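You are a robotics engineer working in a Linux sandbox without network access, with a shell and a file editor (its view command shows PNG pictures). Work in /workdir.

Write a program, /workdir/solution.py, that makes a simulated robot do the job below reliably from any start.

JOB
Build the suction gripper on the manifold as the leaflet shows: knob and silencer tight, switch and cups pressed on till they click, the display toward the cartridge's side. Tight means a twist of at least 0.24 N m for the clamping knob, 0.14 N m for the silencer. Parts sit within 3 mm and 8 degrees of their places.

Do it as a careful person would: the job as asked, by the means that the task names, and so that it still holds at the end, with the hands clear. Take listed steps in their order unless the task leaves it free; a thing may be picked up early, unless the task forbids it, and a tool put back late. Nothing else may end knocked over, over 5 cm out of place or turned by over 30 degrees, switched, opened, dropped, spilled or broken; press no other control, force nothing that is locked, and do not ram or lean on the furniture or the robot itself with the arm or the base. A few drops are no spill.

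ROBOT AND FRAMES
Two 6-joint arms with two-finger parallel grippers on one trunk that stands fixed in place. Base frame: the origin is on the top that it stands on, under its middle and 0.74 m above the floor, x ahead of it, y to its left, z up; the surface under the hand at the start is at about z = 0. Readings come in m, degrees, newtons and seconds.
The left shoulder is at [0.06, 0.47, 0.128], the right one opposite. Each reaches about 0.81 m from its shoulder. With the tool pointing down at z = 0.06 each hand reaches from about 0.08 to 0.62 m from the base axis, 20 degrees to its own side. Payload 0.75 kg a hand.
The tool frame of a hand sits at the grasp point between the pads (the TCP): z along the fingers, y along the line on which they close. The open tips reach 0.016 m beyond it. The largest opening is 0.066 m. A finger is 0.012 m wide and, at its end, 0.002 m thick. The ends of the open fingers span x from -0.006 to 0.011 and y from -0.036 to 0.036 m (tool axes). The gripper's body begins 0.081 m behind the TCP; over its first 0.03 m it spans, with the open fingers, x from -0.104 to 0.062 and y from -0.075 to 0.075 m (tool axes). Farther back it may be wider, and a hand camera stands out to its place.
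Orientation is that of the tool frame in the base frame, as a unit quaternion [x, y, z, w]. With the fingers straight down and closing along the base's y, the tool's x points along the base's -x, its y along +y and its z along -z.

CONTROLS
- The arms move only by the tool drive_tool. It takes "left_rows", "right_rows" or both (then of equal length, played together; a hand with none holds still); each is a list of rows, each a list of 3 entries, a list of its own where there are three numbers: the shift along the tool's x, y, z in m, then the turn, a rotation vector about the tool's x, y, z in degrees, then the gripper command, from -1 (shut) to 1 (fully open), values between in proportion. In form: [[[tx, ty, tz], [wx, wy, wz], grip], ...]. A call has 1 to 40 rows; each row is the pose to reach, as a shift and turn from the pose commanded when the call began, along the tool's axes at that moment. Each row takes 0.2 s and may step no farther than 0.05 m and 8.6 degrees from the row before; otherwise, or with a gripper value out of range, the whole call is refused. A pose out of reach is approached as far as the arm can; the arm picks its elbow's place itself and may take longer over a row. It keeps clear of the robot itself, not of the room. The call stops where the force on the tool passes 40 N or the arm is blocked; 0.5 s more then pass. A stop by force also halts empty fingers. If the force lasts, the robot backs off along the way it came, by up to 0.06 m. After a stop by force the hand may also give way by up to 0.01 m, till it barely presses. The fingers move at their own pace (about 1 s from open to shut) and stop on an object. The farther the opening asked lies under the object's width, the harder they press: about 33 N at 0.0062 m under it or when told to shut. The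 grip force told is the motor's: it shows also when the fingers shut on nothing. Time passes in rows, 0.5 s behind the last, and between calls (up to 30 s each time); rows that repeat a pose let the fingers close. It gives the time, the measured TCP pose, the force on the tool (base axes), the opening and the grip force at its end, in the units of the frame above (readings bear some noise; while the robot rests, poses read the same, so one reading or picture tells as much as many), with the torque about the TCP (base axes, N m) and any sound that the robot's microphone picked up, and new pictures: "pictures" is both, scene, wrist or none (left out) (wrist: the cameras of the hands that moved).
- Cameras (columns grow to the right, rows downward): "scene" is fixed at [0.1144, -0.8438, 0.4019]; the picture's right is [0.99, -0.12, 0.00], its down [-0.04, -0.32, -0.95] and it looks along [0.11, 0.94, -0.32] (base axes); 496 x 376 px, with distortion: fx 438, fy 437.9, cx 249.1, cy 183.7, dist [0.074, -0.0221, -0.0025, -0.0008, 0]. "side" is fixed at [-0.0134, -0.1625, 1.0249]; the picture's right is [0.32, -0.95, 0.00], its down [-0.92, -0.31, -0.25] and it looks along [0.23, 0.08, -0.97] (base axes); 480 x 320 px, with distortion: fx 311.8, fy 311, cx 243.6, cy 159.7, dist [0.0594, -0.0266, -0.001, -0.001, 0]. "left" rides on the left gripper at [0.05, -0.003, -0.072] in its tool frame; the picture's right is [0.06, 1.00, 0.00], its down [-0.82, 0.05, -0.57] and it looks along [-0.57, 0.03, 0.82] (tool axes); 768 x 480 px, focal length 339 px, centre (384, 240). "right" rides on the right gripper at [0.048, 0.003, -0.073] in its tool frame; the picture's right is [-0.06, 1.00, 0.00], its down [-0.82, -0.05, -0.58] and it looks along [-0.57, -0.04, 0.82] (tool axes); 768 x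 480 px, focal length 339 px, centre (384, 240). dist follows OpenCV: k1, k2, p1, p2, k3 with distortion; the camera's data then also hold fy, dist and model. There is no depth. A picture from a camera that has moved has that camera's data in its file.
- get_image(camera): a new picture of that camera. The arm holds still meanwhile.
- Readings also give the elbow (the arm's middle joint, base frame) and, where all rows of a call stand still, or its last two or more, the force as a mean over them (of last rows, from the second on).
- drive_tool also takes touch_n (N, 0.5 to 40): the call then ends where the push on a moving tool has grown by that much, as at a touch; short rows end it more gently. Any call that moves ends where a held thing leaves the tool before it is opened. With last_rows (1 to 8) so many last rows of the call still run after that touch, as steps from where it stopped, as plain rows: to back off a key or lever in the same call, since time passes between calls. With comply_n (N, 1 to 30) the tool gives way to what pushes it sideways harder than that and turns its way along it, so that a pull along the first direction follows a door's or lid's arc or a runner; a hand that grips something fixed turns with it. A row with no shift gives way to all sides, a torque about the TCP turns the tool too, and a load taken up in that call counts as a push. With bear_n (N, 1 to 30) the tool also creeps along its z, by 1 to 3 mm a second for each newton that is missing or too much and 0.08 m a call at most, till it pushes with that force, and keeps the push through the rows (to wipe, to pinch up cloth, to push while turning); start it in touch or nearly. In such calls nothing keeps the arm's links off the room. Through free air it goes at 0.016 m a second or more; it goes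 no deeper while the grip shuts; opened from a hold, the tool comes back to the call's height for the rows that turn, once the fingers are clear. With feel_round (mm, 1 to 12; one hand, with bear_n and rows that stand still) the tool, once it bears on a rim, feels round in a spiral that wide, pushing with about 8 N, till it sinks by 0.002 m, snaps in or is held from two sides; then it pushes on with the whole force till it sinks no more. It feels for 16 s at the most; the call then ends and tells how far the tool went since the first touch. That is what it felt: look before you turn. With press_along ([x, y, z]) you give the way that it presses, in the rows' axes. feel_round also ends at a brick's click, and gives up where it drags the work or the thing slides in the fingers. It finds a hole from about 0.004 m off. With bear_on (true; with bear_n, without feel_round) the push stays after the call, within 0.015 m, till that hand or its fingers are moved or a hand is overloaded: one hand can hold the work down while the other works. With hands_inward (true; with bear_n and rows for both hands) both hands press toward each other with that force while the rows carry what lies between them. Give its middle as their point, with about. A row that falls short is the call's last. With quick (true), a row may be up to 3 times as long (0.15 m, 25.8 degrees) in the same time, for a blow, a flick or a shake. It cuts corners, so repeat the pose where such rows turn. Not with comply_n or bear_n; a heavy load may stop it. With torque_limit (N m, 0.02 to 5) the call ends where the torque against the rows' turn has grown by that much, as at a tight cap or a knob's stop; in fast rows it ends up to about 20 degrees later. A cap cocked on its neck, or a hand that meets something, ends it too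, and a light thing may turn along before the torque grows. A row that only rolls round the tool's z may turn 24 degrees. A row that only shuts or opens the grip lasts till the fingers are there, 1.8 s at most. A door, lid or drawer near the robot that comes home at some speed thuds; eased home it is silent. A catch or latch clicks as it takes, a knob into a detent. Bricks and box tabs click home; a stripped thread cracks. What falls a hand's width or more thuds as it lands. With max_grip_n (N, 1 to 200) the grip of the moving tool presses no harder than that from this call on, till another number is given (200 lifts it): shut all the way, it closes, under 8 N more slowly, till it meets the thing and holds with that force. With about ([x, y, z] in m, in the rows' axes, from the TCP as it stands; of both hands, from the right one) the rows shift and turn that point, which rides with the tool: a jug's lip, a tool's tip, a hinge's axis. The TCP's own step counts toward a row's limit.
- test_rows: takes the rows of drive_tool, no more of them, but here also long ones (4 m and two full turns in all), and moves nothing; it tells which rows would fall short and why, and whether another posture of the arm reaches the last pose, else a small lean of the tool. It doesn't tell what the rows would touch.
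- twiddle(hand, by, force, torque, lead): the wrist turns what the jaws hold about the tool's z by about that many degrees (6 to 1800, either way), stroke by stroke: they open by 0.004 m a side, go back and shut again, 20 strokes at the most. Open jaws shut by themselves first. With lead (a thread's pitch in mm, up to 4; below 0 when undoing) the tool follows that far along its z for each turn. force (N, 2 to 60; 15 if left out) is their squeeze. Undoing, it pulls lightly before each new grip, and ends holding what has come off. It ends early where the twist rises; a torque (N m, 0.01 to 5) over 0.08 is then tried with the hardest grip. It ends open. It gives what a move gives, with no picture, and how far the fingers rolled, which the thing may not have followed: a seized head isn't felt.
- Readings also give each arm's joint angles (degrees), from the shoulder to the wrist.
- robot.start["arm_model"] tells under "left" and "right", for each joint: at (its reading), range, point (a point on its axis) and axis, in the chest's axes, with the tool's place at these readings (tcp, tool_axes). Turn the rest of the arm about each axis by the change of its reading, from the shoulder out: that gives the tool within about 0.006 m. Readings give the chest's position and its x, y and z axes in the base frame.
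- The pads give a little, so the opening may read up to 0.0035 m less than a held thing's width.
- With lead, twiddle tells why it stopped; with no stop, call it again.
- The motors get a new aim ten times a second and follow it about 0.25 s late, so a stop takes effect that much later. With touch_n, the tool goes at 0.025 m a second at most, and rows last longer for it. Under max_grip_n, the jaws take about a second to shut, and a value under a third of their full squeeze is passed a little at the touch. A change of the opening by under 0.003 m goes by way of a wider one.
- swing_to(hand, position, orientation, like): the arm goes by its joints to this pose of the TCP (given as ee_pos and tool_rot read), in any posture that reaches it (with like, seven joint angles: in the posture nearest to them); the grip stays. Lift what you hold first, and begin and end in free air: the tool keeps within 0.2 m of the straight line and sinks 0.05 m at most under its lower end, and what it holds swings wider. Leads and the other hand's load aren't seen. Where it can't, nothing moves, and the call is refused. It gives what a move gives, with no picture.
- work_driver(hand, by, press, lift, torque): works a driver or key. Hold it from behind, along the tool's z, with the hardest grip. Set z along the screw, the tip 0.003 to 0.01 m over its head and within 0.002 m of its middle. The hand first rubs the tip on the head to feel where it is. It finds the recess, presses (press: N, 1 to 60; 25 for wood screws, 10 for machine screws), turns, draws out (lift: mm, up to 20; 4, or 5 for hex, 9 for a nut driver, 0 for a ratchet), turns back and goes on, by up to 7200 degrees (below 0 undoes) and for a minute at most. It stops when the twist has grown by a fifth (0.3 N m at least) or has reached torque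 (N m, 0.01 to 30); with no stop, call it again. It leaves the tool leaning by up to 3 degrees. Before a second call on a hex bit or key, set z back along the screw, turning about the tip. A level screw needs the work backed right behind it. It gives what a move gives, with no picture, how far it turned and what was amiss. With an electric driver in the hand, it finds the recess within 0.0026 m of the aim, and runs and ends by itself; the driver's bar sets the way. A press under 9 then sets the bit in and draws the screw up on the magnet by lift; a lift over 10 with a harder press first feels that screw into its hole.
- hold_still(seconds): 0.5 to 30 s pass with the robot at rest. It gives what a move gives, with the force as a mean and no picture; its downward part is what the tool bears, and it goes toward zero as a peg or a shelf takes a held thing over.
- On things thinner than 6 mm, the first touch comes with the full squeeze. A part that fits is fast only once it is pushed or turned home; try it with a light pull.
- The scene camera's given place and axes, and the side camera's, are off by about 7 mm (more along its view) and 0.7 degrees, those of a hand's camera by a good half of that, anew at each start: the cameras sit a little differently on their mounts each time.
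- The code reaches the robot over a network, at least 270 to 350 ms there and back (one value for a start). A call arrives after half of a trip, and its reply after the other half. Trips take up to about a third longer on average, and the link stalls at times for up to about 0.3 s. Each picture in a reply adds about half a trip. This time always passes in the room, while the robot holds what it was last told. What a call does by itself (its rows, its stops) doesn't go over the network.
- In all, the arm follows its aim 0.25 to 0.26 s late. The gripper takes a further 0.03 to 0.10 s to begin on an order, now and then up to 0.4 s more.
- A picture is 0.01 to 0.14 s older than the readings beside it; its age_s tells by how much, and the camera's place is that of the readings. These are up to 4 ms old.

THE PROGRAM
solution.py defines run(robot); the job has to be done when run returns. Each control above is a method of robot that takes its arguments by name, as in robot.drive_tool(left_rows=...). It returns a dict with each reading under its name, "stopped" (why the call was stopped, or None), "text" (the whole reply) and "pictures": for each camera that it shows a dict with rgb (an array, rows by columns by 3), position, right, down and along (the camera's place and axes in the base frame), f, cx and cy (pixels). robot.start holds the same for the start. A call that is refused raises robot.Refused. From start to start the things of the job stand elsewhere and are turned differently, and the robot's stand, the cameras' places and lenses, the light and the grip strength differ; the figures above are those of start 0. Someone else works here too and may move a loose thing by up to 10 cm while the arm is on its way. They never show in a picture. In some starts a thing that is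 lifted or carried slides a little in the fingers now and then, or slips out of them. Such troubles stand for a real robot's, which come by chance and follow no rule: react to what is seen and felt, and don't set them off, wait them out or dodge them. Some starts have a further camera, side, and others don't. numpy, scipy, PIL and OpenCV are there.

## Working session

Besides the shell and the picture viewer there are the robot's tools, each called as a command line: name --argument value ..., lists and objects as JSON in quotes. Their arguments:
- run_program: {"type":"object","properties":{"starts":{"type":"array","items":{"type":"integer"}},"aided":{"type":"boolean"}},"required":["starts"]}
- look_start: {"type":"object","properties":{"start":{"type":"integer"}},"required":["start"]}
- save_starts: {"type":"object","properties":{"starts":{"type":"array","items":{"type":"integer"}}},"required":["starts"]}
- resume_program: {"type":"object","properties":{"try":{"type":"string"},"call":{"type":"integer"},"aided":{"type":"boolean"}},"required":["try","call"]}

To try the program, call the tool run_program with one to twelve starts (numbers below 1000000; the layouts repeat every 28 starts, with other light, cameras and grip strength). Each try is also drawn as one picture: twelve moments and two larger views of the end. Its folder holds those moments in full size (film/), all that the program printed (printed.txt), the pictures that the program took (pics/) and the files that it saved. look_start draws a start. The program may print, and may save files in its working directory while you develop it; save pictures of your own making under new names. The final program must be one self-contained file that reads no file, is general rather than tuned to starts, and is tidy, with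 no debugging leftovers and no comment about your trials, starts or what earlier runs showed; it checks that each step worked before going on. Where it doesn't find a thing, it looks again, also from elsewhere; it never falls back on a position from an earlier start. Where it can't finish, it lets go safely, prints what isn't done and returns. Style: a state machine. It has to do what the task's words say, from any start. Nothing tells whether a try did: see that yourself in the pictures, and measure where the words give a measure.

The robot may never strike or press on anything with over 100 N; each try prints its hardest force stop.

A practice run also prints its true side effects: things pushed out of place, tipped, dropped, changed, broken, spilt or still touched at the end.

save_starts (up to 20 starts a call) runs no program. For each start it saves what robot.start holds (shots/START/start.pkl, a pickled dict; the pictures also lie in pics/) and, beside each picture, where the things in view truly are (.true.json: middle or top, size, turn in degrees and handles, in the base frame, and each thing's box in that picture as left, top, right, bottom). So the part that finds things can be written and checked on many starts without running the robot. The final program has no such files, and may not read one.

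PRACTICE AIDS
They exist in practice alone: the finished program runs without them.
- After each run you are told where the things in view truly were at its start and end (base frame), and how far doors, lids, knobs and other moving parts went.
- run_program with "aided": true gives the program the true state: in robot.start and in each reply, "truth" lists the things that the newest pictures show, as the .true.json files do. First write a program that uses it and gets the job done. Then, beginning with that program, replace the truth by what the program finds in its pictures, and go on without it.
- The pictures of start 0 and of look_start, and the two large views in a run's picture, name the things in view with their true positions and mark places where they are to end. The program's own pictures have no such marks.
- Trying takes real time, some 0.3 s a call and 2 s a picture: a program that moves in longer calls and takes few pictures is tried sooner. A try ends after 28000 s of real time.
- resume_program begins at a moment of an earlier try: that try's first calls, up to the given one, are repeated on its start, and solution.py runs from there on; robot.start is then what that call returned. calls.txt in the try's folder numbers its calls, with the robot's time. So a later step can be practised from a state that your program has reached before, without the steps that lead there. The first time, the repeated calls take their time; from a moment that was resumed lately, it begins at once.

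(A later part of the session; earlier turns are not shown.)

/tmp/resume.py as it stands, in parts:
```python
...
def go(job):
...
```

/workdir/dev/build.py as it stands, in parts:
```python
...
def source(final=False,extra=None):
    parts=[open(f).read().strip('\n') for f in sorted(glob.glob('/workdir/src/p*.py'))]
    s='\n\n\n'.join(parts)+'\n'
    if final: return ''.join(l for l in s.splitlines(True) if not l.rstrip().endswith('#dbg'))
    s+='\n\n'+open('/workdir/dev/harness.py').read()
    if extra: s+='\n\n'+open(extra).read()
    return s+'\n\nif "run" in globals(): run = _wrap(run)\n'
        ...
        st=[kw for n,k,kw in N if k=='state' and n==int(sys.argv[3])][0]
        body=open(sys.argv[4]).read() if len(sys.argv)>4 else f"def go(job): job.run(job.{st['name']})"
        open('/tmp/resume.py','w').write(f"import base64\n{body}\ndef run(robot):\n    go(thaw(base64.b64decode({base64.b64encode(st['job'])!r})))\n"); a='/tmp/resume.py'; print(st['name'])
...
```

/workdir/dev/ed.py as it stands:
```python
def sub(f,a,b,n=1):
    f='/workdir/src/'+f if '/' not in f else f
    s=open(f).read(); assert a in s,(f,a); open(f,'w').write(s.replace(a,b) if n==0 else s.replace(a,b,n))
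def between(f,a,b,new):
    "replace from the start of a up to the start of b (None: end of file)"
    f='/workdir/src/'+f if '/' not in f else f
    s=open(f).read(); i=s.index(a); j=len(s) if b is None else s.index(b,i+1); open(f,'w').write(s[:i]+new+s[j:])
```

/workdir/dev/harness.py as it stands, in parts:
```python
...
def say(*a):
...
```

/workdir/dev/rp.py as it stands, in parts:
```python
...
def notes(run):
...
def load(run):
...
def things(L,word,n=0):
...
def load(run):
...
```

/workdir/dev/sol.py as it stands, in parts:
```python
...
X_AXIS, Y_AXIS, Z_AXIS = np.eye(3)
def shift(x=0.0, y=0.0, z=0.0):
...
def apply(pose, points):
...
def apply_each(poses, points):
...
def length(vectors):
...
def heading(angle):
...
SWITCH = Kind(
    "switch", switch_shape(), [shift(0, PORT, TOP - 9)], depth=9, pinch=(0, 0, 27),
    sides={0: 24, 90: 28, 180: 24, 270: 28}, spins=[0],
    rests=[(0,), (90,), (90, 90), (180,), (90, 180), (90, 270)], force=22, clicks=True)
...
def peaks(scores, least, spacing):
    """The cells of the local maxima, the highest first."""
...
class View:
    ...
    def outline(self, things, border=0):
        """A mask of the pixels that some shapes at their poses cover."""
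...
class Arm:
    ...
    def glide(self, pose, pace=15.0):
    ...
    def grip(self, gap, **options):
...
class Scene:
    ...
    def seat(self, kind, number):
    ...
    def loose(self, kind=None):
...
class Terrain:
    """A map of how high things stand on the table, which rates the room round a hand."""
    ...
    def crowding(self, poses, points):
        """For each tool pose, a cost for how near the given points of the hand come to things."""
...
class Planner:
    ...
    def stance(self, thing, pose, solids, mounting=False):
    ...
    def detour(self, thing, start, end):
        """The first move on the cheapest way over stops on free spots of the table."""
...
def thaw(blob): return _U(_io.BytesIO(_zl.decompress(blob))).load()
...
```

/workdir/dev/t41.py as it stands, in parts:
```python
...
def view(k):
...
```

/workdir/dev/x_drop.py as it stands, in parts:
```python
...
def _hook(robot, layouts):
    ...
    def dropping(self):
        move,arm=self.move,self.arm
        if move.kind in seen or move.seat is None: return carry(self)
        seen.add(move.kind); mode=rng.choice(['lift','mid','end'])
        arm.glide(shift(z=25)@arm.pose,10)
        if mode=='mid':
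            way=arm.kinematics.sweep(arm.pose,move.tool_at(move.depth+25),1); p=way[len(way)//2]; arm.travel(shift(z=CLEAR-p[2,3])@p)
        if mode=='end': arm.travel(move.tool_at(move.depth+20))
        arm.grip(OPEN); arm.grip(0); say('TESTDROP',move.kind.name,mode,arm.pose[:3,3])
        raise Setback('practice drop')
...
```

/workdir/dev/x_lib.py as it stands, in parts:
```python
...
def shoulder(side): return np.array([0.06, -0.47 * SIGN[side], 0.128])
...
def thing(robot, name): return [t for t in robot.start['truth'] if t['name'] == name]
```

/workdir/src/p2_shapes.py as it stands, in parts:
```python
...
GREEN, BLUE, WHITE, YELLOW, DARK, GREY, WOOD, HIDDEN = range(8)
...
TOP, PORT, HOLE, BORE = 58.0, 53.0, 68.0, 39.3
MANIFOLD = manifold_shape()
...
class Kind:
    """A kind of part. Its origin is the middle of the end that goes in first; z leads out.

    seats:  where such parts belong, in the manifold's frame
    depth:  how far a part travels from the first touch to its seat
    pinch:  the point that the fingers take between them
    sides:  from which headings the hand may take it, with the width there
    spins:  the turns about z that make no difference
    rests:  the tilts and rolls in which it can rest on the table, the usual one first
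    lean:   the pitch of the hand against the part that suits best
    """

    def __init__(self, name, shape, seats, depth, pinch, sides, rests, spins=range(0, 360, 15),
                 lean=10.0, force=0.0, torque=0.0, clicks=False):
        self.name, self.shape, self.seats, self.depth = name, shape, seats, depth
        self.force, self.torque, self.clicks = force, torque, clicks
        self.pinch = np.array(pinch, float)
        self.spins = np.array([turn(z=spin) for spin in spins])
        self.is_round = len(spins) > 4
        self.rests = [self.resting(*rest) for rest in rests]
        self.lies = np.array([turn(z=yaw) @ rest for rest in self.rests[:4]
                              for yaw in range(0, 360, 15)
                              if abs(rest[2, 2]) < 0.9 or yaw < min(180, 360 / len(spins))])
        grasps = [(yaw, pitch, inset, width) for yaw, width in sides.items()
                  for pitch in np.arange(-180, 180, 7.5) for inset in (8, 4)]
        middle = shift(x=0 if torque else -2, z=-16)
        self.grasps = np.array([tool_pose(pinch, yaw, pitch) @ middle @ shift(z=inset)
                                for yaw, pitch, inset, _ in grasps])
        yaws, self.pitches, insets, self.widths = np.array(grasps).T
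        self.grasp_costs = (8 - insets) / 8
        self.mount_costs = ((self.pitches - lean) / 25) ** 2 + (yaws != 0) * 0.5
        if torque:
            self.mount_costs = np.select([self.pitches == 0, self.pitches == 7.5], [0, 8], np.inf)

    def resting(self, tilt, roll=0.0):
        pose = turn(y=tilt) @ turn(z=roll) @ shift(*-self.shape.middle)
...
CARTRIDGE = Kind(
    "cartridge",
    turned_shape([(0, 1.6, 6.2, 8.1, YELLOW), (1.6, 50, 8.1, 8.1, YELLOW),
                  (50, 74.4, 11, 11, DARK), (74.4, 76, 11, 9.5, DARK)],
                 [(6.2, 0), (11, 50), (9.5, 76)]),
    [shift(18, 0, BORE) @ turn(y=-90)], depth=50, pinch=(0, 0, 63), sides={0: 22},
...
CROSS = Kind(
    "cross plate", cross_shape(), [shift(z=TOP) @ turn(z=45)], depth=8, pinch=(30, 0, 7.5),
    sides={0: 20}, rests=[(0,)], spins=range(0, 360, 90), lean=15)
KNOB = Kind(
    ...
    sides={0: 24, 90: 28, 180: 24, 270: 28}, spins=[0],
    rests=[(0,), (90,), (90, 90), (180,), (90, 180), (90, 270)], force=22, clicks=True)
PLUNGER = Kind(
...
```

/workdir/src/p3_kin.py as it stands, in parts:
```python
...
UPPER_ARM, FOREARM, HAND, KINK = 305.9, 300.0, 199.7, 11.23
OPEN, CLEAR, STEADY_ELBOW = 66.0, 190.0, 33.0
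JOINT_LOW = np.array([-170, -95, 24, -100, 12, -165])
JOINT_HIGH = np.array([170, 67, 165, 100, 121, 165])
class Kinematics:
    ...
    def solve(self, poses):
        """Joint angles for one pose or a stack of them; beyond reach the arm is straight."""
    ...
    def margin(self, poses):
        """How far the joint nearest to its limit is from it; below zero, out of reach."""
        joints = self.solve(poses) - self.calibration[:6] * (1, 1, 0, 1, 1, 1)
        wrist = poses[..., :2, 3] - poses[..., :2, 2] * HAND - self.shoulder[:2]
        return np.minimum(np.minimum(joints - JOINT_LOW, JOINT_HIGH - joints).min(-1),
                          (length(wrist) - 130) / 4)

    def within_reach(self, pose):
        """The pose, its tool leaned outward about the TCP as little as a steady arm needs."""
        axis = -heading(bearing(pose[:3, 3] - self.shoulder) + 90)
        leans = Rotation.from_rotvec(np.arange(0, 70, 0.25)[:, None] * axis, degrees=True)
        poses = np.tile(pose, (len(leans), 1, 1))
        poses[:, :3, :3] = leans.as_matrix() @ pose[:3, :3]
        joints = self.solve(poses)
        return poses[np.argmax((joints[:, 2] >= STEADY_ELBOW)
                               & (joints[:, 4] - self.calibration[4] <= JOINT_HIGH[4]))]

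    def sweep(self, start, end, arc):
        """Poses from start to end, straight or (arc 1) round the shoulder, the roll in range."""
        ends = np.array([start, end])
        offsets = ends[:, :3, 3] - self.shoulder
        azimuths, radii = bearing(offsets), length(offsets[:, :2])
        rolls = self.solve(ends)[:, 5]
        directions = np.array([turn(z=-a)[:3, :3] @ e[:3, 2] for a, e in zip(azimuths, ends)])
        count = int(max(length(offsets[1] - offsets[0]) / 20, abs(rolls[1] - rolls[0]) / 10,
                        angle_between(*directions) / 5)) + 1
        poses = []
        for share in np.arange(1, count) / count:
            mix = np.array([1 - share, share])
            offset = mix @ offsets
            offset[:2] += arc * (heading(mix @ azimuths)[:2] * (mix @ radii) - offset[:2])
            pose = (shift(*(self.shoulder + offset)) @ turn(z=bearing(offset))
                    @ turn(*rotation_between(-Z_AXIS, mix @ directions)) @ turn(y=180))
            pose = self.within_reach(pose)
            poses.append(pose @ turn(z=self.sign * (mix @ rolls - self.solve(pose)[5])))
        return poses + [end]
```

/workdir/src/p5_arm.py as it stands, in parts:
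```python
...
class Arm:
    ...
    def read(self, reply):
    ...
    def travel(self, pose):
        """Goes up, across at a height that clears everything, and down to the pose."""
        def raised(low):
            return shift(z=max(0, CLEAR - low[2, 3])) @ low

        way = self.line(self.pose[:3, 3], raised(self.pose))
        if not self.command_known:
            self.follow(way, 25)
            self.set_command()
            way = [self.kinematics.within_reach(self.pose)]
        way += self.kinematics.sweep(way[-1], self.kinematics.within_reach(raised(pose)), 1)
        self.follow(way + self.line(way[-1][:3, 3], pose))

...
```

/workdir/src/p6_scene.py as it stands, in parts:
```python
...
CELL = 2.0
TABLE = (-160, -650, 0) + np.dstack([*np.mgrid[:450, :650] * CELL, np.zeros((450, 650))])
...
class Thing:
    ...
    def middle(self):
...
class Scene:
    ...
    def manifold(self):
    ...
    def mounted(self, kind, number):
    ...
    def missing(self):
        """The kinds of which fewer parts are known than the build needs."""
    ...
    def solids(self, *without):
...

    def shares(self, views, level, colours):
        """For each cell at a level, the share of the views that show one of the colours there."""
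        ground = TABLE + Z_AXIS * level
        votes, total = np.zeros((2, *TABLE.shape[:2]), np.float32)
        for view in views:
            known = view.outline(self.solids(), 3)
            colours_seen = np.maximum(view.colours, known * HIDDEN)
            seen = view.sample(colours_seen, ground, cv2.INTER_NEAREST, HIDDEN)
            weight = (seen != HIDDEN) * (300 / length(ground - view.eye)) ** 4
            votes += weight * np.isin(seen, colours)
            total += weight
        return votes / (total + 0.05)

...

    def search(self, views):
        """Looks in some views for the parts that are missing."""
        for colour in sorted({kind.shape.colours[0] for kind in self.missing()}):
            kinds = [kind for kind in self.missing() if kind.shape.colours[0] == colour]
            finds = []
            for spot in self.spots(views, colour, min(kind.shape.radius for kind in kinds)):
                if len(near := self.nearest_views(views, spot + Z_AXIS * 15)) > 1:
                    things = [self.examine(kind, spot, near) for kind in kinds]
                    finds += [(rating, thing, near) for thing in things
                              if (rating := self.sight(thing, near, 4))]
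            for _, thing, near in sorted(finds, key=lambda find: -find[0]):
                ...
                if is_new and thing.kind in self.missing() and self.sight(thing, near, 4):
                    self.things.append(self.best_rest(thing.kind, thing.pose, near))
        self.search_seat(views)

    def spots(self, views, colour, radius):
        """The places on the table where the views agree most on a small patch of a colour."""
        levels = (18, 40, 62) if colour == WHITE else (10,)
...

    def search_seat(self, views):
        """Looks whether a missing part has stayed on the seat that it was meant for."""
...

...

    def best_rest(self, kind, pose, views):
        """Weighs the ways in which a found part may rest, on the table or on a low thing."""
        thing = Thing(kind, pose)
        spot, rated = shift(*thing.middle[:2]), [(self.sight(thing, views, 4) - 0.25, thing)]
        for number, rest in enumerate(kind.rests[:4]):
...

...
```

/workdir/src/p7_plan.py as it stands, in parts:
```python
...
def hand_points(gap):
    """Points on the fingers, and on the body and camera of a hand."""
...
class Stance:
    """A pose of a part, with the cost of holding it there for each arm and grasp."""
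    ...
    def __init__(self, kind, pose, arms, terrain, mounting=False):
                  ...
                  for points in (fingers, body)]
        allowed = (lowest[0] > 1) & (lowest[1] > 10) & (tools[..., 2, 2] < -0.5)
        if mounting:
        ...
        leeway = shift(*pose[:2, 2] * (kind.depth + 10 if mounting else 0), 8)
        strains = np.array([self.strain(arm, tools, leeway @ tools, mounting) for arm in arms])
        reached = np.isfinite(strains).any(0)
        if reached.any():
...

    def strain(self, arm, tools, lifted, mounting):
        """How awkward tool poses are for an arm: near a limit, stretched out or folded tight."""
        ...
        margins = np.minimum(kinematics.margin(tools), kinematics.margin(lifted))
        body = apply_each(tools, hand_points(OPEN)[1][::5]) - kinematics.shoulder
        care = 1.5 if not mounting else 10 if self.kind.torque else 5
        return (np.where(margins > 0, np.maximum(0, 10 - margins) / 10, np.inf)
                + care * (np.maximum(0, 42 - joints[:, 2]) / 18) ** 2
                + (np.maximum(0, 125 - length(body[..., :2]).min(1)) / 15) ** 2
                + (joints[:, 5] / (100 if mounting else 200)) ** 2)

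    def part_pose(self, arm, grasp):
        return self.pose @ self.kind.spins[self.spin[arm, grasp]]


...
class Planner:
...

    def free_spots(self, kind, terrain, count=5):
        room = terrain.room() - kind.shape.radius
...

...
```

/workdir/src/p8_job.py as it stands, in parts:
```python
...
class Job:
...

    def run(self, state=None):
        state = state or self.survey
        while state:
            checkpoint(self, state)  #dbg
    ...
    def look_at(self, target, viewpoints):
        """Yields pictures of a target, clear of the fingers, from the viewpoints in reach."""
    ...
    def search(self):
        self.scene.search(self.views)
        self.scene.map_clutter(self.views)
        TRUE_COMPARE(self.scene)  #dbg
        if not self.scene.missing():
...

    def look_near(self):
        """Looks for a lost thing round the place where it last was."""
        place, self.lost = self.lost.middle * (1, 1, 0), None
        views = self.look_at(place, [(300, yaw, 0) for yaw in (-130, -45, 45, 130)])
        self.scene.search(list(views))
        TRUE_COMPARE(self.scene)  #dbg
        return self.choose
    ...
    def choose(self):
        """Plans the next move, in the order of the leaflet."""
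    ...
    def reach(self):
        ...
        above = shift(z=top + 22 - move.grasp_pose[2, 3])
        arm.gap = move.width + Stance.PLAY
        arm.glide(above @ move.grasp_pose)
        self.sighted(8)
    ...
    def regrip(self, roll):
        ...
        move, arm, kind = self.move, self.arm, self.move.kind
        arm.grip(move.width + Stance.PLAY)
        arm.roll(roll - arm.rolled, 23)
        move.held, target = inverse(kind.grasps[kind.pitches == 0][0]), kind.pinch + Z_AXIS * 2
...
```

```bash
cd /workdir/dev && cat > /tmp/e1.py <<'E'
from ed import *
f='p2_shapes.py'
sub(f,'''    lean:   the pitch of the hand against the part that suits best
''','''    lean:   the pitch of the hand against the part that suits best
    swing:  the largest such pitch
    insets: how far the fingertips may reach past the pinch
''')
sub(f,"lean=10.0, force=0.0, torque=0.0, clicks=False):","lean=10.0, swing=180.0, insets=(8, 4, 1.5), force=0.0, torque=0.0, clicks=False):")
sub(f,"for pitch in np.arange(-180, 180, 7.5) for inset in (8, 4)]","for pitch in np.arange(-swing, swing + 1, 7.5) for inset in insets]")
sub(f,"self.grasp_costs = (8 - insets) / 8\n","self.grasp_costs = (8 - insets) / 8 + (insets < 4)\n")
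sub(f,"[0, 8], np.inf)\n","[0, 8], np.inf)\n        self.mount_costs[insets < 0] = np.inf\n")
sub(f,"pinch=(30, 0, 7.5),\n    sides={0: 20}, rests=[(0,)], spins=range(0, 360, 90), lean=15)","pinch=(31, 0, 7.5),\n    sides={0: 20}, rests=[(0,)], spins=range(0, 360, 90), lean=15, swing=30, insets=(8, 4))")
sub(f,"(90, 180), (90, 270)], force=22, clicks=True)","(90, 180), (90, 270)], insets=(8, 4, -4),\n    force=22, clicks=True)")
f='p3_kin.py'
between(f,'        """How far the joint nearest','    def within_reach','''        """How far an arm is from its joints' limits, its shoulder and the trunk, in degrees."""
        joints = self.solve(poses) - self.calibration[:6] * (1, 1, 0, 1, 1, 1)
        foot = self.shoulder[:2]
        wrist = poses[..., :2, 3] - poses[..., :2, 2] * HAND - foot
        by_trunk = foot + wrist * np.clip(-wrist @ foot / length(wrist) ** 2, 0, 1)[..., None]
        return np.minimum(np.minimum(joints - JOINT_LOW, JOINT_HIGH - joints).min(-1),
                          np.minimum(length(wrist) - 150, length(by_trunk) - 55) / 4)

''')
sub(f,"def sweep(self, start, end, arc):","def sweep(self, start, end):")
sub(f,"Poses from start to end, straight or (arc 1) round the shoulder, the roll in range.","Poses on an arc round the shoulder from start to end, with the roll kept in range.")
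sub(f,'''            offset = mix @ offsets
            offset[:2] += arc * (heading(mix @ azimuths)[:2] * (mix @ radii) - offset[:2])
''','''            offset = heading(mix @ azimuths) * (mix @ radii) + Z_AXIS * (mix @ offsets)
''')
sub('p5_arm.py',"within_reach(raised(pose)), 1)","within_reach(raised(pose)))")
f='p7_plan.py'
sub(f,"allowed = (lowest[0] > 1) & (lowest[1] > 10) & (tools[..., 2, 2] < -0.5)",
"""floor = min(0, apply(pose, kind.shape.corners)[:, 2].min())
        allowed = (lowest[0] > floor + 1) & (lowest[1] > floor + 8) & (tools[..., 2, 2] < -0.5)""")
sub(f,"self.strain(arm, tools, leeway @ tools, mounting) for arm in arms])","self.strain(arm, tools, leeway @ tools, mounting)\n                            + self.cramp(arm, tools, points) for arm in arms])")
sub(f,"        body = apply_each(tools, hand_points(OPEN)[1][::5]) - kinematics.shoulder\n","")
sub(f,"                + (np.maximum(0, 125 - length(body[..., :2]).min(1)) / 15) ** 2\n","")
sub(f,"    def part_pose(self",'''    def cramp(self, arm, tools, points):
        """A cost for coming near the box round an arm's foot, which the robot will not enter."""
        foot = arm.kinematics.shoulder * (1, 1, 0)
        if length(self.pose[:3, 3] - foot) > 380:
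            return 0
        room = (abs(apply_each(tools, points) - foot) - (105, 105, 84)).max(2).min(1)
        return (np.maximum(0, 18 - room) / 3) ** 2

    def part_pose(self''')
f='p6_scene.py'
sub(f,"def shares(self, views, level, colours):","def shares(self, views, level, colours, *without):")
sub(f,"known = view.outline(self.solids(), 3)","known = view.outline(self.solids(*without), 3)")
sub(f,'''    def search(self, views):
        """Looks in some views for the parts that are missing."""''','''    def search(self, views, floor=0.0):
        """Looks in some views for the parts that are missing, on the table or on the manifold."""''')
sub(f,"for spot in self.spots(views, colour, min(kind.shape.radius for kind in kinds)):","for spot in self.spots(views, colour, min(kind.shape.radius for kind in kinds), floor):")
sub(f,"self.best_rest(thing.kind, thing.pose, near))\n        self.search_seat(views)\n","self.best_rest(thing.kind, thing.pose, near, floor))\n")
between(f,"    def spots(","    def search_seat",'''    def spots(self, views, colour, radius, floor):
        """The places on a floor where the views agree most on a small patch of a colour."""
        levels = (18, 40, 62) if colour == WHITE and not floor else (floor + 10,)
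        bearers = (MANIFOLD, self.mounted(CARTRIDGE, 0), self.mounted(CROSS, 0)) if floor else ()
        shares = np.mean([self.shares(views, level, [colour], *bearers) for level in levels], 0)
        patch, around = (cv2.GaussianBlur(shares, (0, 0), radius / CELL / n) for n in (4, 1))
        area = length(TABLE - self.manifold[:3, 3]) < 85 if floor else self.in_reach
        cells = peaks((patch - around) * area * (self.leaflet < 10), 0.04, 9)
        return TABLE[tuple(cells[:12].T)] + Z_AXIS * floor

''')
sub(f,"def best_rest(self, kind, pose, views):","def best_rest(self, kind, pose, views, floor):")
sub(f,"may rest, on the table or on a low thing.","may rest, on a floor or on a low thing.")
sub(f,"spot, rated = shift(*thing.middle[:2]), [","spot, rated = shift(*thing.middle[:2], floor), [")
f='p8_job.py'
sub(f,"        self.scene.search(self.views)\n","        self.scene.search(self.views)\n        self.scene.search_seat(self.views)\n")
sub(f,'''        views = self.look_at(place, [(300, yaw, 0) for yaw in (-130, -45, 45, 130)])
        self.scene.search(list(views))
''','''        views = list(self.look_at(place, [(300, yaw, 0) for yaw in (-130, -45, 45, 130)]))
        self.scene.search(views)
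        self.scene.search_seat(views)
        self.scene.search(views, TOP)
''')
E
python3 -c "exec(open('/tmp/e1.py').read())" && python3 build.py && python3 t44.py && python3 t43.py 019_start106:354 017_start78:360 019_start103:614 019_start99:565 019_start86:357; cat rp.py harness.py; grep -n "TESTDROP\|SETBACK" ../runs/019_start8[458]/dbg.txt
```

```text
2023 lines
019_start103 [ 408.73 -274.95    7.73] [ 417.45 -275.6     7.24] start [np.float64(-127.5), np.float64(-120.0), np.float64(-112.5), np.float64(-105.0), np.float64(-97.5), np.float64(-90.0), np.float64(-82.5), np.float64(-75.0), np.float64(-67.5), np.float64(-60.0), np.float64(-52.5), np.float64(52.5), np.float64(60.0), np.float64(67.5), np.float64(75.0), np.float64(82.5), np.float64(90.0), np.float64(97.5), np.float64(105.0), np.float64(112.5), np.float64(120.0), np.float64(127.5), np.float64(135.0)] end [np.float64(-60.0), np.float64(-52.5), np.float64(-45.0), np.float64(-37.5), np.float64(-30.0), np.float64(-22.5), np.float64(-15.0), np.float64(-7.5), np.float64(0.0), np.float64(7.5), np.float64(15.0), np.float64(22.5), np.float64(30.0), np.float64(37.5), np.float64(45.0), np.float64(52.5)]
[array([220.,  42.,   0.]), array([ 220., -112.,    0.]), array([220., 132.,   0.]), array([136., -74.,   0.]), array([136.,  76.,   0.])]
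019_start103 [520.61  44.53   8.11] [525.42  37.25   7.51] start [np.float64(-127.5), np.float64(-120.0), np.float64(-112.5), np.float64(112.5), np.float64(120.0), np.float64(127.5), np.float64(135.0)] end [np.float64(-60.0), np.float64(-52.5), np.float64(-45.0), np.float64(-37.5), np.float64(-30.0), np.float64(-22.5), np.float64(-15.0), np.float64(-7.5), np.float64(0.0), np.float64(7.5), np.float64(15.0), np.float64(22.5), np.float64(30.0), np.float64(37.5), np.float64(45.0), np.float64(52.5)]
[array([220.,  42.,   0.]), array([ 220., -112.,    0.]), array([220., 132.,   0.]), array([136., -74.,   0.]), array([136.,  76.,   0.])]
019_start99 [223.07 -21.39   6.44] [227.64 -13.94   5.94] start [np.float64(-127.5), np.float64(-120.0), np.float64(-112.5), np.float64(-105.0), np.float64(-97.5), np.float64(-90.0), np.float64(-82.5), np.float64(-75.0), np.float64(-67.5), np.float64(-60.0), np.float64(-52.5), np.float64(52.5), np.float64(60.0), np.float64(67.5), np.float64(75.0), np.float64(82.5), np.float64(90.0), np.float64(97.5), np.float64(105.0), np.float64(112.5), np.float64(120.0), np.float64(127.5)] end [np.float64(-60.0), np.float64(-52.5), np.float64(-45.0), np.float64(-37.5), np.float64(-30.0), np.float64(-22.5), np.float64(-15.0), np.float64(-7.5), np.float64(0.0), np.float64(7.5), np.float64(15.0), np.float64(22.5), np.float64(30.0), np.float64(37.5), np.float64(45.0), np.float64(52.5)]
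[array([220.,   0.,   0.]), array([220., -90.,   0.]), array([220.,  90.,   0.]), array([138.,  38.,   0.]), array([ 220., -180.,    0.])]
019_start86 [166.36 152.42  13.37] [166.36 152.43  11.37] start [np.float64(-180.0), np.float64(-172.5), np.float64(-165.0), np.float64(-157.5), np.float64(-150.0), np.float64(-142.5), np.float64(-135.0), np.float64(142.5), np.float64(150.0), np.float64(157.5), np.float64(165.0), np.float64(172.5), np.float64(180.0)] end [np.float64(0.0), np.float64(7.5)]
[array([220.,   0.,   0.]), array([216.,  90.,   0.]), array([218., 180.,   0.]), array([126.,  92.,   0.]), array([368., -42.,   0.])]
PLAN switch left seat 0 cost 18.68945798120881 [-30.   208.    13.06   5.63] from [189.55 472.88  21.29] to [329.14 152.55  49.  ]
   body 98.0 [-13.  -6. 144.   7.  71.  11.] 0.4
PLAN switch left seat 0 cost 24.68945798120881 [-30.   208.    19.06   5.63] from [189.55 472.88  21.29] to [329.14 152.55  49.  ]
   body 98.0 [-13.  -6. 144.   7.  71.  11.] 0.4
PLAN switch left seat 0 cost 20.39051383336069 [-30.   208.    14.76   5.63] from [188.89 473.83  23.51] to [327.38 153.14  49.  ]
   body 98.0 [-13.  -6. 144.   7.  72.  10.] 0.3
PLAN switch left seat 0 cost 26.390513833360693 [-30.   208.    20.76   5.63] from [188.89 473.83  23.51] to [327.38 153.14  49.  ]
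   body 98.0 [-13.  -6. 144.   7.  72.  10.] 0.3
"""offline replay helpers"""
from common import *
import sol as S
from sol import *
class FakeRobot:
    def __init__(s,st): s.start=st
def views_of(run):
    L=log(run); st=L[0][3]; arms={s:Arm(FakeRobot(st),s) for s in MIRROR}; V=[]
    for n,name,kw,r in L[1:]:
        if 'left_ee_pos' in r:
            for a in arms.values(): a.read(r)
        for c,p in r['pictures'].items():
            if c in arms:
                rgb(p); v=View(arms[c],p); v.n=n; V.append(v)
    return L,arms,V
def notes(run):
    import os
    if not os.path.exists(run): run=sorted(glob.glob(f'/workdir/runs/{run}*'))[-1]
    f=open(run+'/notes.pkl','rb'); out=[]
    while True:
        try: out.append(pickle.load(f))
        except Exception: break
    return out
def load(run):
    L,arms,V=views_of(run); N=notes(run); tags={n:kw['tag'] for n,k,kw in N if k=='view'}
    c=[kw for n,k,kw in N if k=='cal'][-1]
    for a,x,m in zip(arms.values(),c['cal'],c['mount']): a.kinematics.calibration=x.copy(); a.mount=m
    for v in V: v.place(); v.tag=tags.get(v.n)
    return L,arms,V,shift(*c['place'][:2])@turn(z=c['place'][2])
def things(L,word,n=0):
    for i in list(range(n,-1,-1)):
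        if L[i][3].get('truth'): return [t for t in L[i][3]['truth'] if word in t['name'] and ('holder' in word or 'holder' not in t['name'])]
def upright(v,c,size,px,up=Z_AXIS):
    "virtual camera looking at c with 'up' up; size in mm at c"
    d=unit(c-v.eye); r=unit(np.cross(d,up)); u=np.cross(r,d); g=(np.arange(px)-(px-1)/2)*size/px
    P=c+r*g[None,:,None]-u*g[:,None,None]
    im=v.sample(v.rgb,P,cv2.INTER_CUBIC)
    def proj(X):
        ray=X-v.eye; q=v.eye+ray*(length(c-v.eye)/(ray@d))[...,None]-c
        return np.stack([q@r,-q@u],-1)*px/size+(px-1)/2
    return im,proj
def dots(im,P,col=(255,0,0)):
    for p in P.reshape(-1,2):
        x,y=int(round(p[0])),int(round(p[1]))
        if 0<=x<im.shape[1] and 0<=y<im.shape[0]: im[y,x]=col
def label(im,t): cv2.putText(im,t,(3,13),0,0.42,(255,0,0),1); return im
def sheet(run,ns,size=None,px=380,cols=4,name='a.png'):
    "pictures of calls ns with the noted fits drawn in"
    L,arms,V,M=load(run); N=notes(run); ims=[]; SH={k.name:k.shape for k in KINDS}; SH['manifold']=MANIFOLD
    for v in V:
        if v.n not in ns: continue
        T=[t for n,k,kw in N if n==v.n and k=='view' for t in kw.get('things',[])]
        x0,y0,w,h=size or (0,0,768,480); z=px/w; im=cv2.resize(v.rgb[y0:y0+h,x0:x0+w],None,fx=z,fy=z,interpolation=cv2.INTER_CUBIC if z>1 else cv2.INTER_AREA)
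        for (nm,pose),col in zip(T,[(255,0,0),(0,255,255)]*20):
            e=SH[nm].edges_from(apply(inverse(pose),v.eye)); P=apply(pose,e[:,:3]); P=(v.project(P[v.sees(P)])-(x0,y0)+.5)*z-.5
            for d in ((0,0),(1,0),(0,1),(1,1)): dots(im,P+d-.5,col)
        ims.append(label(im,str(v.n)))
    if name: save(name,grid(ims,cols))
    return ims
PAL=np.array([(0,200,0),(40,100,255),(255,255,255),(255,240,0),(0,0,0),(110,110,130),(190,150,110),(120,0,120)],np.uint8)
_load=load
import functools
@functools.lru_cache(2)
def load(run):
    L,arms,V,M=_load(run)
    for a in arms.values(): a.wood=table_colour([v for v in V[:40] if v.arm is a and v.tag in('survey','calib')])
    return L,arms,V,M
def colours(run,ns,size=None,px=380):
    x0,y0,w,h=size or (0,0,768,480)
    return [cv2.resize(PAL[v.colours][y0:y0+h,x0:x0+w],None,fx=px/w,fy=px/w,interpolation=cv2.INTER_AREA) for v in load(run)[2] if v.n in ns]
def job_at(run,n):
    st=[kw for m,k,kw in notes(run) if k=='state' and m<=n][-1]; return thaw(st['job'])
import pickle as _pk, time as _time, traceback as _tb
np.set_printoptions(precision=2, suppress=True, linewidth=220)
_S = {'log': None, 'notes': None, 'txt': None, 't': 0, 't0': _time.time()}
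class _Log:
    def __init__(s, robot):
        s._r = robot; s.start = robot.start; s.Refused = robot.Refused; s._f = open('log.pkl', 'wb'); s._n = -1; s.truth = robot.start.get('truth')
        s._put('start', {}, robot.start)
    def _put(s, name, kw, r):
        q = dict(r); s._n += 1; _S['t'] = r.get('time', _S['t']); s.truth = r.get('truth') or s.truth
        q['pictures'] = {c: {**{k: v for k, v in p.items() if k != 'rgb'}, 'png': cv2.imencode('.png', p['rgb'])[1]} for c, p in (r.get('pictures') or {}).items()}
        _pk.dump((s._n, name, kw, q), s._f); s._f.flush()
        ex = [l for l in r['text'].split('\n') if not re.match(r'(time|left_|right_|chest|left joints|right joints|taken|every row|stops so far)', l)]
        if ex: say('   >>', name, ' | '.join(ex)[:330])
    def __getattr__(s, name):
        fn = getattr(s._r, name)
        def call(**kw):
            try: r = fn(**kw)
            except s.Refused as e: say('REFUSED', name, e); raise
            s._put(name, kw, r); return r
        return call
def say(*a):
    if _S['txt']: print('[%d %.0fs]' % (_S['log']._n if _S['log'] else 0, _S['t']), *[round(float(x), 2) if isinstance(x, (float, np.floating)) else x for x in a], file=_S['txt'], flush=True)
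def note(kind, **kw):
    if _S['notes']: _pk.dump((_S['log']._n, kind, kw), _S['notes']); _S['notes'].flush()
def true_things(word): return [t for t in (_S['log'].truth or []) if word in t['name'] and 'holder' not in t['name']] if _S['log'] else []
def _wrap(fn):
    def run(robot):
        _S['txt'] = open('dbg.txt', 'w'); _S['notes'] = open('notes.pkl', 'wb'); _S['log'] = _Log(robot); _S['t0'] = _time.time()
        try: fn(_S['log'])
        except Exception: say(_tb.format_exc()[-900:]); print(_tb.format_exc()[-200:])
        say('real', _time.time() - _S['t0'], 'cpu', _time.process_time())
    return run
import io as _io, zlib as _zl
class _P(_pk.Pickler):
    def persistent_id(s, o):
        if isinstance(o, Kind): return ('k', KINDS.index(o))
        if isinstance(o, (_Log, View)): return ('robot', 0)
        if isinstance(o, type) and o in (Job, Arm, Kinematics, Scene, Planner, Calibration, Thing, Move, Shape, Piece): return ('g', o.__name__)
class _U(_pk.Unpickler):
    def persistent_load(s, p): return KINDS[p[1]] if p[0] == 'k' else globals()[p[1]] if p[0] == 'g' else _S['log']
def checkpoint(job, state):
    say('STATE', state.__name__, job.move and job.move.kind.name)
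    b = _io.BytesIO(); _P(b).dump(job); note('state', name=state.__name__, job=_zl.compress(b.getvalue(), 1))
def thaw(blob): return _U(_io.BytesIO(_zl.decompress(blob))).load()
def _offset(scene):
    m = np.round((scene.manifold[:2, 3] - (30, 0)) / 50) * 50 + (30, 0)
    return shift(*m) @ inverse(scene.manifold)
def TRUE_COMPARE(scene):
    say('THINGS', ' '.join('%s(%.0f,%.0f,%.0f|%.0f)' % (t.kind.name[:3], *apply(_offset(scene), t.middle), angle_between(t.pose[:3, 2], Z_AXIS)) for t in scene.loose()), 'missing', [k.name for k in scene.missing()])
def TRUE_REPORT(scene, thing):
    T = true_things(thing.kind.name)
    if not T: return
    pose = _offset(scene) @ (scene.seat(thing.kind, thing.seat) if thing.seat is not None else thing.pose); mid = apply(pose, thing.kind.shape.middle)
    t = min(T, key=lambda t: length(np.array(t['centre']) * 1000 - mid))
    say('TRUTH' if thing.seat is not None else '  truth', thing.kind.name, (np.array(t['centre']) * 1000 - mid).round(1), 'yaw', t['yaw'], 'tilt', t.get('tilt', 0), 'mine', angle_between(pose[:3, 2], Z_AXIS))
../runs/019_start84/dbg.txt:63:[130 304s] TESTDROP cartridge end [214.45   2.43  48.72]
../runs/019_start84/dbg.txt:64:[130 304s] SETBACK practice drop
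../runs/019_start84/dbg.txt:139:[200 423s] TESTDROP cross plate lift [397.89 259.89  44.51]
../runs/019_start84/dbg.txt:140:[200 423s] SETBACK practice drop
../runs/019_start84/dbg.txt:198:[255 529s] TESTDROP knob end [328.99   3.4  133.21]
../runs/019_start84/dbg.txt:199:[255 529s] SETBACK practice drop
../runs/019_start84/dbg.txt:330:[388 793s] TESTDROP silencer mid [282.38 -28.25 189.89]
../runs/019_start84/dbg.txt:331:[388 793s] SETBACK practice drop
../runs/019_start84/dbg.txt:377:[435 885s] SETBACK the right arm stopped short
../runs/019_start84/dbg.txt:384:[442 896s] SETBACK the right arm stopped short
../runs/019_start84/dbg.txt:388:[447 904s] SETBACK the right arm stopped short
../runs/019_start84/dbg.txt:395:[454 915s] SETBACK the right arm stopped short
../runs/019_start84/dbg.txt:561:[612 1224s] TESTDROP switch end [322.29  56.85 106.89]
../runs/019_start84/dbg.txt:562:[612 1224s] SETBACK practice drop
../runs/019_start85/dbg.txt:118:[178 391s] TESTDROP cartridge mid [202.18 113.56 186.49]
../runs/019_start85/dbg.txt:119:[178 391s] SETBACK practice drop
../runs/019_start85/dbg.txt:179:[236 503s] TESTDROP cross plate mid [434.1  170.02 189.29]
../runs/019_start85/dbg.txt:180:[236 503s] SETBACK practice drop
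../runs/019_start85/dbg.txt:264:[315 654s] TESTDROP knob end [375.28  51.5  115.65]
../runs/019_start85/dbg.txt:265:[315 654s] SETBACK practice drop
../runs/019_start85/dbg.txt:430:[469 924s] TESTDROP silencer lift [146.85 -67.43  84.54]
../runs/019_start85/dbg.txt:431:[469 924s] SETBACK practice drop
../runs/019_start85/dbg.txt:603:[643 1265s] SETBACK the switch did not show its display
../runs/019_start85/dbg.txt:683:[726 1426s] TESTDROP switch mid [286.83   9.15 189.5 ]
../runs/019_start85/dbg.txt:684:[726 1426s] SETBACK practice drop
../runs/019_start85/dbg.txt:747:[784 1536s] TESTDROP plunger end [425.33  99.53 125.68]
../runs/019_start85/dbg.txt:748:[784 1536s] SETBACK practice drop
../runs/019_start85/dbg.txt:920:[927 1784s] TESTDROP cup mid [350.77  -2.01 189.28]
../runs/019_start85/dbg.txt:921:[927 1784s] SETBACK practice drop
../runs/019_start88/dbg.txt:64:[131 308s] TESTDROP cartridge end [165.76  47.97  48.58]
../runs/019_start88/dbg.txt:65:[131 308s] SETBACK practice drop
../runs/019_start88/dbg.txt:128:[193 429s] TESTDROP cross plate end [298.46  27.88 101.56]
../runs/019_start88/dbg.txt:129:[193 429s] SETBACK practice drop
../runs/019_start88/dbg.txt:174:[238 519s] TESTDROP knob mid [125.67 -54.61 189.97]
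../runs/019_start88/dbg.txt:175:[238 519s] SETBACK practice drop
../runs/019_start88/dbg.txt:217:[287 623s] SETBACK the knob is not where it was
../runs/019_start88/dbg.txt:356:[421 892s] TESTDROP silencer end [280.26  -2.99 140.41]
../runs/019_start88/dbg.txt:357:[421 892s] SETBACK practice dropTraceback (most recent call last):
  File "/workdir/dev/t43.py", line 9, in <module>
    t=time.time(); job.choose(); m=job.move; b=apply(m.grasp_pose,hand_points(OPEN)[1])-m.arm.kinematics.shoulder
                                                     ^^^^^^^^^^^^
AttributeError: 'NoneType' object has no attribute 'grasp_pose'
```

```bash
cd /workdir/dev && cat > t48.py <<'E'
from rp import *
run='/workdir/runs/019_start106'
st=[kw for m,k,kw in notes(run) if k=='state' and m<=354 and kw['name']=='choose'][-1]; job=thaw(st['job']); sc=job.scene; pl=job.planner
th=sc.loose(SWITCH)[0]; s=pl.stance(th,th.pose,sc.solids(th)); e=pl.stance(th,sc.seat(SWITCH,0),sc.solids(th),True); T=Terrain(sc,sc.solids(th))
pts=np.concatenate(hand_points(42))
for g in np.argsort(s.costs[0])[:14]:
    tool=s.part_pose(0,g)@SWITCH.grasps[g]; room=(abs(apply(tool,pts)-(60,470,0))-(105,105,84)).max(1).min()
    print(g,SWITCH.pitches[g],SWITCH.widths[g],SWITCH.grasp_costs[g],'cost',s.costs[0,g].round(1),e.costs[0,g].round(1),'room',room.round(1),'crowd',T.crowding(tool[None],pts),job.arms[0].kinematics.solve(tool).round())
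print(e.costs.min(), pl.detour(th,s,e).cost)
E
python3 t48.py; awk -F'[][ ]' '$2>=354 && $2<=361' ../runs/019_start106/dbg.txt | cut -c1-400
```

```text
203 -45.0 28.0 2.5 cost 6.4 inf room 12.6 crowd [0.] [-16.   7. 136.   8.  82.   8.]
206 -37.5 28.0 2.5 cost 7.2 inf room 11.8 crowd [0.] [-15.   0. 139.   8.  77.   9.]
209 -30.0 28.0 2.5 cost 8.2 inf room 11.0 crowd [0.] [-13.  -6. 143.   7.  73.  11.]
208 -30.0 28.0 0.5 cost 13.1 5.6 room 7.5 crowd [0.] [-13.  -6. 144.   7.  71.  11.]
202 -45.0 28.0 0.5 cost 13.1 7.7 room 7.6 crowd [0.] [-15.   7. 137.   9.  80.   7.]
205 -37.5 28.0 0.5 cost 13.2 6.5 room 7.5 crowd [0.] [-14.   1. 140.   8.  76.   9.]
212 -22.5 28.0 2.5 cost 14.6 inf room 7.6 crowd [0.] [-11. -13. 146.   6.  69.  13.]
207 -30.0 28.0 0.0 cost 17.0 8.1 room 5.7 crowd [0.] [-13.  -6. 144.   8.  70.  10.]
204 -37.5 28.0 0.0 cost 18.2 6.0 room 5.3 crowd [0.] [-14.   1. 141.   8.  75.   9.]
201 -45.0 28.0 0.0 cost 19.8 7.2 room 5.1 crowd [0.7] [-15.   7. 138.   9.  79.   7.]
211 -22.5 28.0 0.5 cost 20.5 4.9 room 4.7 crowd [0.] [-11. -13. 147.   6.  67.  13.]
210 -22.5 28.0 0.0 cost 24.1 7.4 room 3.3 crowd [0.] [-11. -12. 148.   7.  66.  13.]
215 -15.0 28.0 2.5 cost 33.4 inf room 1.6 crowd [0.7] [ -9. -20. 150.   5.  64.  16.]
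214 -15.0 28.0 0.5 cost 45.6 4.4 room -1.2 crowd [3.7] [ -9. -19. 151.   5.  62.  16.]
1.4335455228148226 20.460286605266894
[354 705s] sight switch 0.93 0.93 104 [0.86 1.71 0.  ] [-0.76 -0.21 -0.92  0.16 -0.11 -0.01]
[354 705s] display [ 0.   -0.3  -0.45 -0.96]
[354 705s] STATE choose None
[354 705s] PLAN switch left seat 0 cost 7.7 [-37.5  134.     1.67   6.03] from [189.55 472.88  21.29] to [329.14 152.55  49.  ]
[354 705s] STATE reach switch
[359 716s] sight switch 0.92 0.96 78 [0.   1.14 0.  ] [ 0.05 -0.73  0.04 -0.07 -0.2  -0.33]
[360 718s]    >> drive_tool left hand out of reach, approached as far as the arm can: row 4 (row 4: the arm would meet the robot's body; short by 0.009 m and 0.0 degrees)
[360 718s] SETBACK the left arm stopped short
[360 718s] STATE recover switch
```

```bash
cd /workdir/dev && python3 - <<'E'
from ed import *
sub('p7_plan.py',"18 - room) / 3) ** 2","18 - room) / 2.5) ** 2")
sub('p8_job.py',"        arm.gap = move.width + Stance.PLAY\n        arm.glide(above","        arm.grip(move.width + Stance.PLAY)\n        arm.glide(above")
E
python3 build.py; cat > t43.py <<'E'
# replan from checkpoints: t43.py RUN:CALL...
from rp import *
import sys,time
for a in sys.argv[1:]:
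    r,n=a.split(':'); run=glob.glob('/workdir/runs/'+r)[0]
    st=[kw for m,k,kw in notes(run) if k=='state' and m<=int(n) and kw['name']=='choose'][-1]; job=thaw(st['job']); job.scene.failures=[]; job.setbacks=0
    S.say=lambda *a: a[0] in ('PLAN',) and print(*a)
    for k in range(4):
        t=time.time()
        try: s=job.choose()
        except Setback as e: print(a,e); break
        m=job.move
        if not m: print(a,s); break
        print('   ',m.arm.kinematics.solve(m.grasp_pose).round(),m.goal[2,2].round(2),round(time.time()-t,1))
        if m.seat is not None: break
        m.thing.pose=m.goal
E
python3 t43.py 019_start106:354 019_start103:614 019_start99:565 019_start86:357 019_start84:430 019_start100:150
cat > t49.py <<'E'
# search on the build after practice drops
from rp import *
import time
for r,n in (('019_start84',612),('019_start85',927),('019_start88',421)):
    run='/workdir/runs/'+r; L,arms,V,M=load(run); N=notes(run)
    ms=[(m,kw) for m,k,kw in N if k=='state' and m>=n]; i=[kw['name'] for m,kw in ms].index('look_near')
    job=thaw(ms[i][1]['job']); views=[v for v in V if ms[i][0]<v.n<=ms[i+1][0]]; sc=job.scene; kind=sc.missing()[0]
    S.say=print; t=time.time(); sc.search(views,TOP)
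    print(r,kind.name,[v.n for v in views],'found',not sc.missing() and (sc.things[-1].middle,sc.things[-1].pose[:3,2]),round(time.time()-t),'truth',[(x['centre'],x.get('tilt')) for x in things(L,kind.name,ms[i+1][0])])
E
python3 t49.py
```

```text
2023 lines
PLAN switch left seat None cost 22.084826694085574 [-45.   203.     7.81   4.52] from [189.55 472.88  21.29] to [ 202. -146.    0.]
    [-16.   7. 136.   8.  82.   8.] 1.0 0.5
PLAN switch left seat 0 cost 2.7497837649589876 [ 15.   520.     0.67   2.08] from [ 202.  -146.    21.5] to [329.14 152.55  49.  ]
    [ 76.  56.  38.   4.  72. -15.] 1.0 0.1
PLAN plunger right seat 2 cost 5.700039482131627 [52.5  94.    1.01  4.69] from [ 408.73 -274.95    7.73] to [329.12  97.49  58.  ]
    [ 20.  46.  69.  16. 102.  23.] 1.0 0.8
PLAN plunger left seat 3 cost 12.40584422133242 [-52.5   53.     3.3    9.11] from [223.07 -21.39   6.44] to [324.46 100.95  58.  ]
    [  57.   31.   98.   54.   47. -102.] 1.0 0.7
019_start86:357 the knob lies where no hand can take it
PLAN silencer right seat None cost 8.67738684739844 [52.5  93.    0.41  1.26] from [ 195.04 -189.41   12.44] to [ 196. -188.    0.]
    [ 46.  22. 110.  26.  76.  33.] 1.0 0.9
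PLAN silencer right seat 0 cost 0.00132208461082078 [ 0. 72.  0.  0.] from [ 196. -188.   33.] to [330.09 -50.9   50.  ]
    [ 64.   2. 124.  -0.  55.   4.] 1.0 0.2
PLAN cross plate left seat 0 cost 7.90947526797131 [-22.5    3.     0.68   7.22] from [448.3  184.79   7.71] to [429.57 -99.99  58.  ]
    [ 30.  56.  41.  10. 102.  28.] 1.0 1.2
019_start84 switch [618, 620, 622, 624] found False 3 truth [([0.342, 0.049, 0.077], 58)]
  find cup 1.2774889752607326 [355.97  15.26  76.45]
019_start85 cup [932, 934, 936, 938] found (array([352.64,  10.7 ,  80.71]), array([0.64, 0.74, 0.19])) 2 truth [([0.193, -0.301, 0.013], 0), ([0.355, 0.01, 0.083], 59), ([0.138, 0.074, 0.013], 0), ([0.462, -0.128, 0.013], 0)]
  find silencer 1.4898060751092925 [317.58  15.58  82.16]
019_start88 silencer [426, 428, 430, 432] found (array([317.59,  15.58,  82.15]), array([0.78, 0.62, 0.02])) 3 truth [([0.317, 0.017, 0.082], 90)]
```

```bash
cd /workdir/dev && python3 - <<'E'
from ed import *
sub('p7_plan.py',"terrain, count=5)","terrain, count=8)")
sub('p8_job.py',"    def run(self, state=None):\n        state = state or self.survey\n","    def run(self):\n        state = self.survey\n        state = getattr(self, 'first', state)  #dbg\n")
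sub('/workdir/dev/build.py',"def go(job): job.run(job.{st['name']})","def go(job): job.first = job.{st['name']}; job.run()")
sub('/workdir/dev/x_drop.py',"move.depth+25),1)","move.depth+25))")
sub('/workdir/dev/harness.py',"    say('STATE'","    job.__dict__.pop('first', None)\n    say('STATE'")
E
python3 build.py final; awk 'length>100{print FILENAME": "FNR": "length}' ../solution.py; python3 -m pyflakes ../solution.py 2>&1 | head; python3 build.py; python3 t43.py 019_start106:354; cp -r ../src ../snap/src021; cat rep.py
```

```text
1922 lines
../solution.py: 623: 101
../solution.py: 887: 101
../solution.py: 1307: 101
../solution.py: 1463: 103
../solution.py: 1623: 101
../solution.py: 1741: 101
../solution.py: 1836: 101
python3.13: No module named pyflakes
2025 lines
PLAN switch left seat None cost 22.084826694085574 [-45.   203.     7.81   4.52] from [189.55 472.88  21.29] to [ 202. -146.    0.]
    [-16.   7. 136.   8.  82.   8.] 1.0 0.5
PLAN switch left seat 0 cost 2.7497837649589876 [ 15.   520.     0.67   2.08] from [ 202.  -146.    21.5] to [329.14 152.55  49.  ]
    [ 76.  56.  38.   4.  72. -15.] 1.0 0.1
import sys,glob,re
for d in sorted(glob.glob(f'/workdir/runs/{sys.argv[1]}*'),key=lambda d:int(d.split('start')[1])):
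    try: T=open(d+'/dbg.txt').read().splitlines()
    except Exception: print(d,'no dbg'); continue
    ok=[l for l in T if 'TRUTH' in l]
    print(d.split('/')[-1],'layout',int(d.split('start')[1])%28,'mounted',len(ok),'moves',sum('PLAN' in l for l in T),'surveys',sum('STATE survey' in l for l in T),T[-1][:60])
    st=''
    for i,l in enumerate(T):
        if 'STATE' in l: st=' '.join(l.split()[3:5])
        if 'SETBACK' in l: print('   ',l.replace('SETBACK ','')[:90],'<'+st+'>',re.sub(r'.*hand\): ','',T[i-1])[:60] if '>>' in T[i-1] else '')
        elif 'TIGHT' in l and len(sys.argv)>2: print('   ',l[:130])
        elif re.search('Error|crack|thud|REFUSED',l) or ('>>' in l and 'stopped in' in l and 'torque grew' not in l and 'SETBACK' not in T[i+1]): print('   !',st,l[:60],'..',l[-70:])
        elif 'TRUTH' in l:
            v=list(map(float,l.split('[')[2].split(']')[0].split()))
            if max(map(abs,v))>1.5 or ('switch' in l and abs(float(l.split('yaw')[1].split()[0])+90)>3): print('   ?',l[:90])
```

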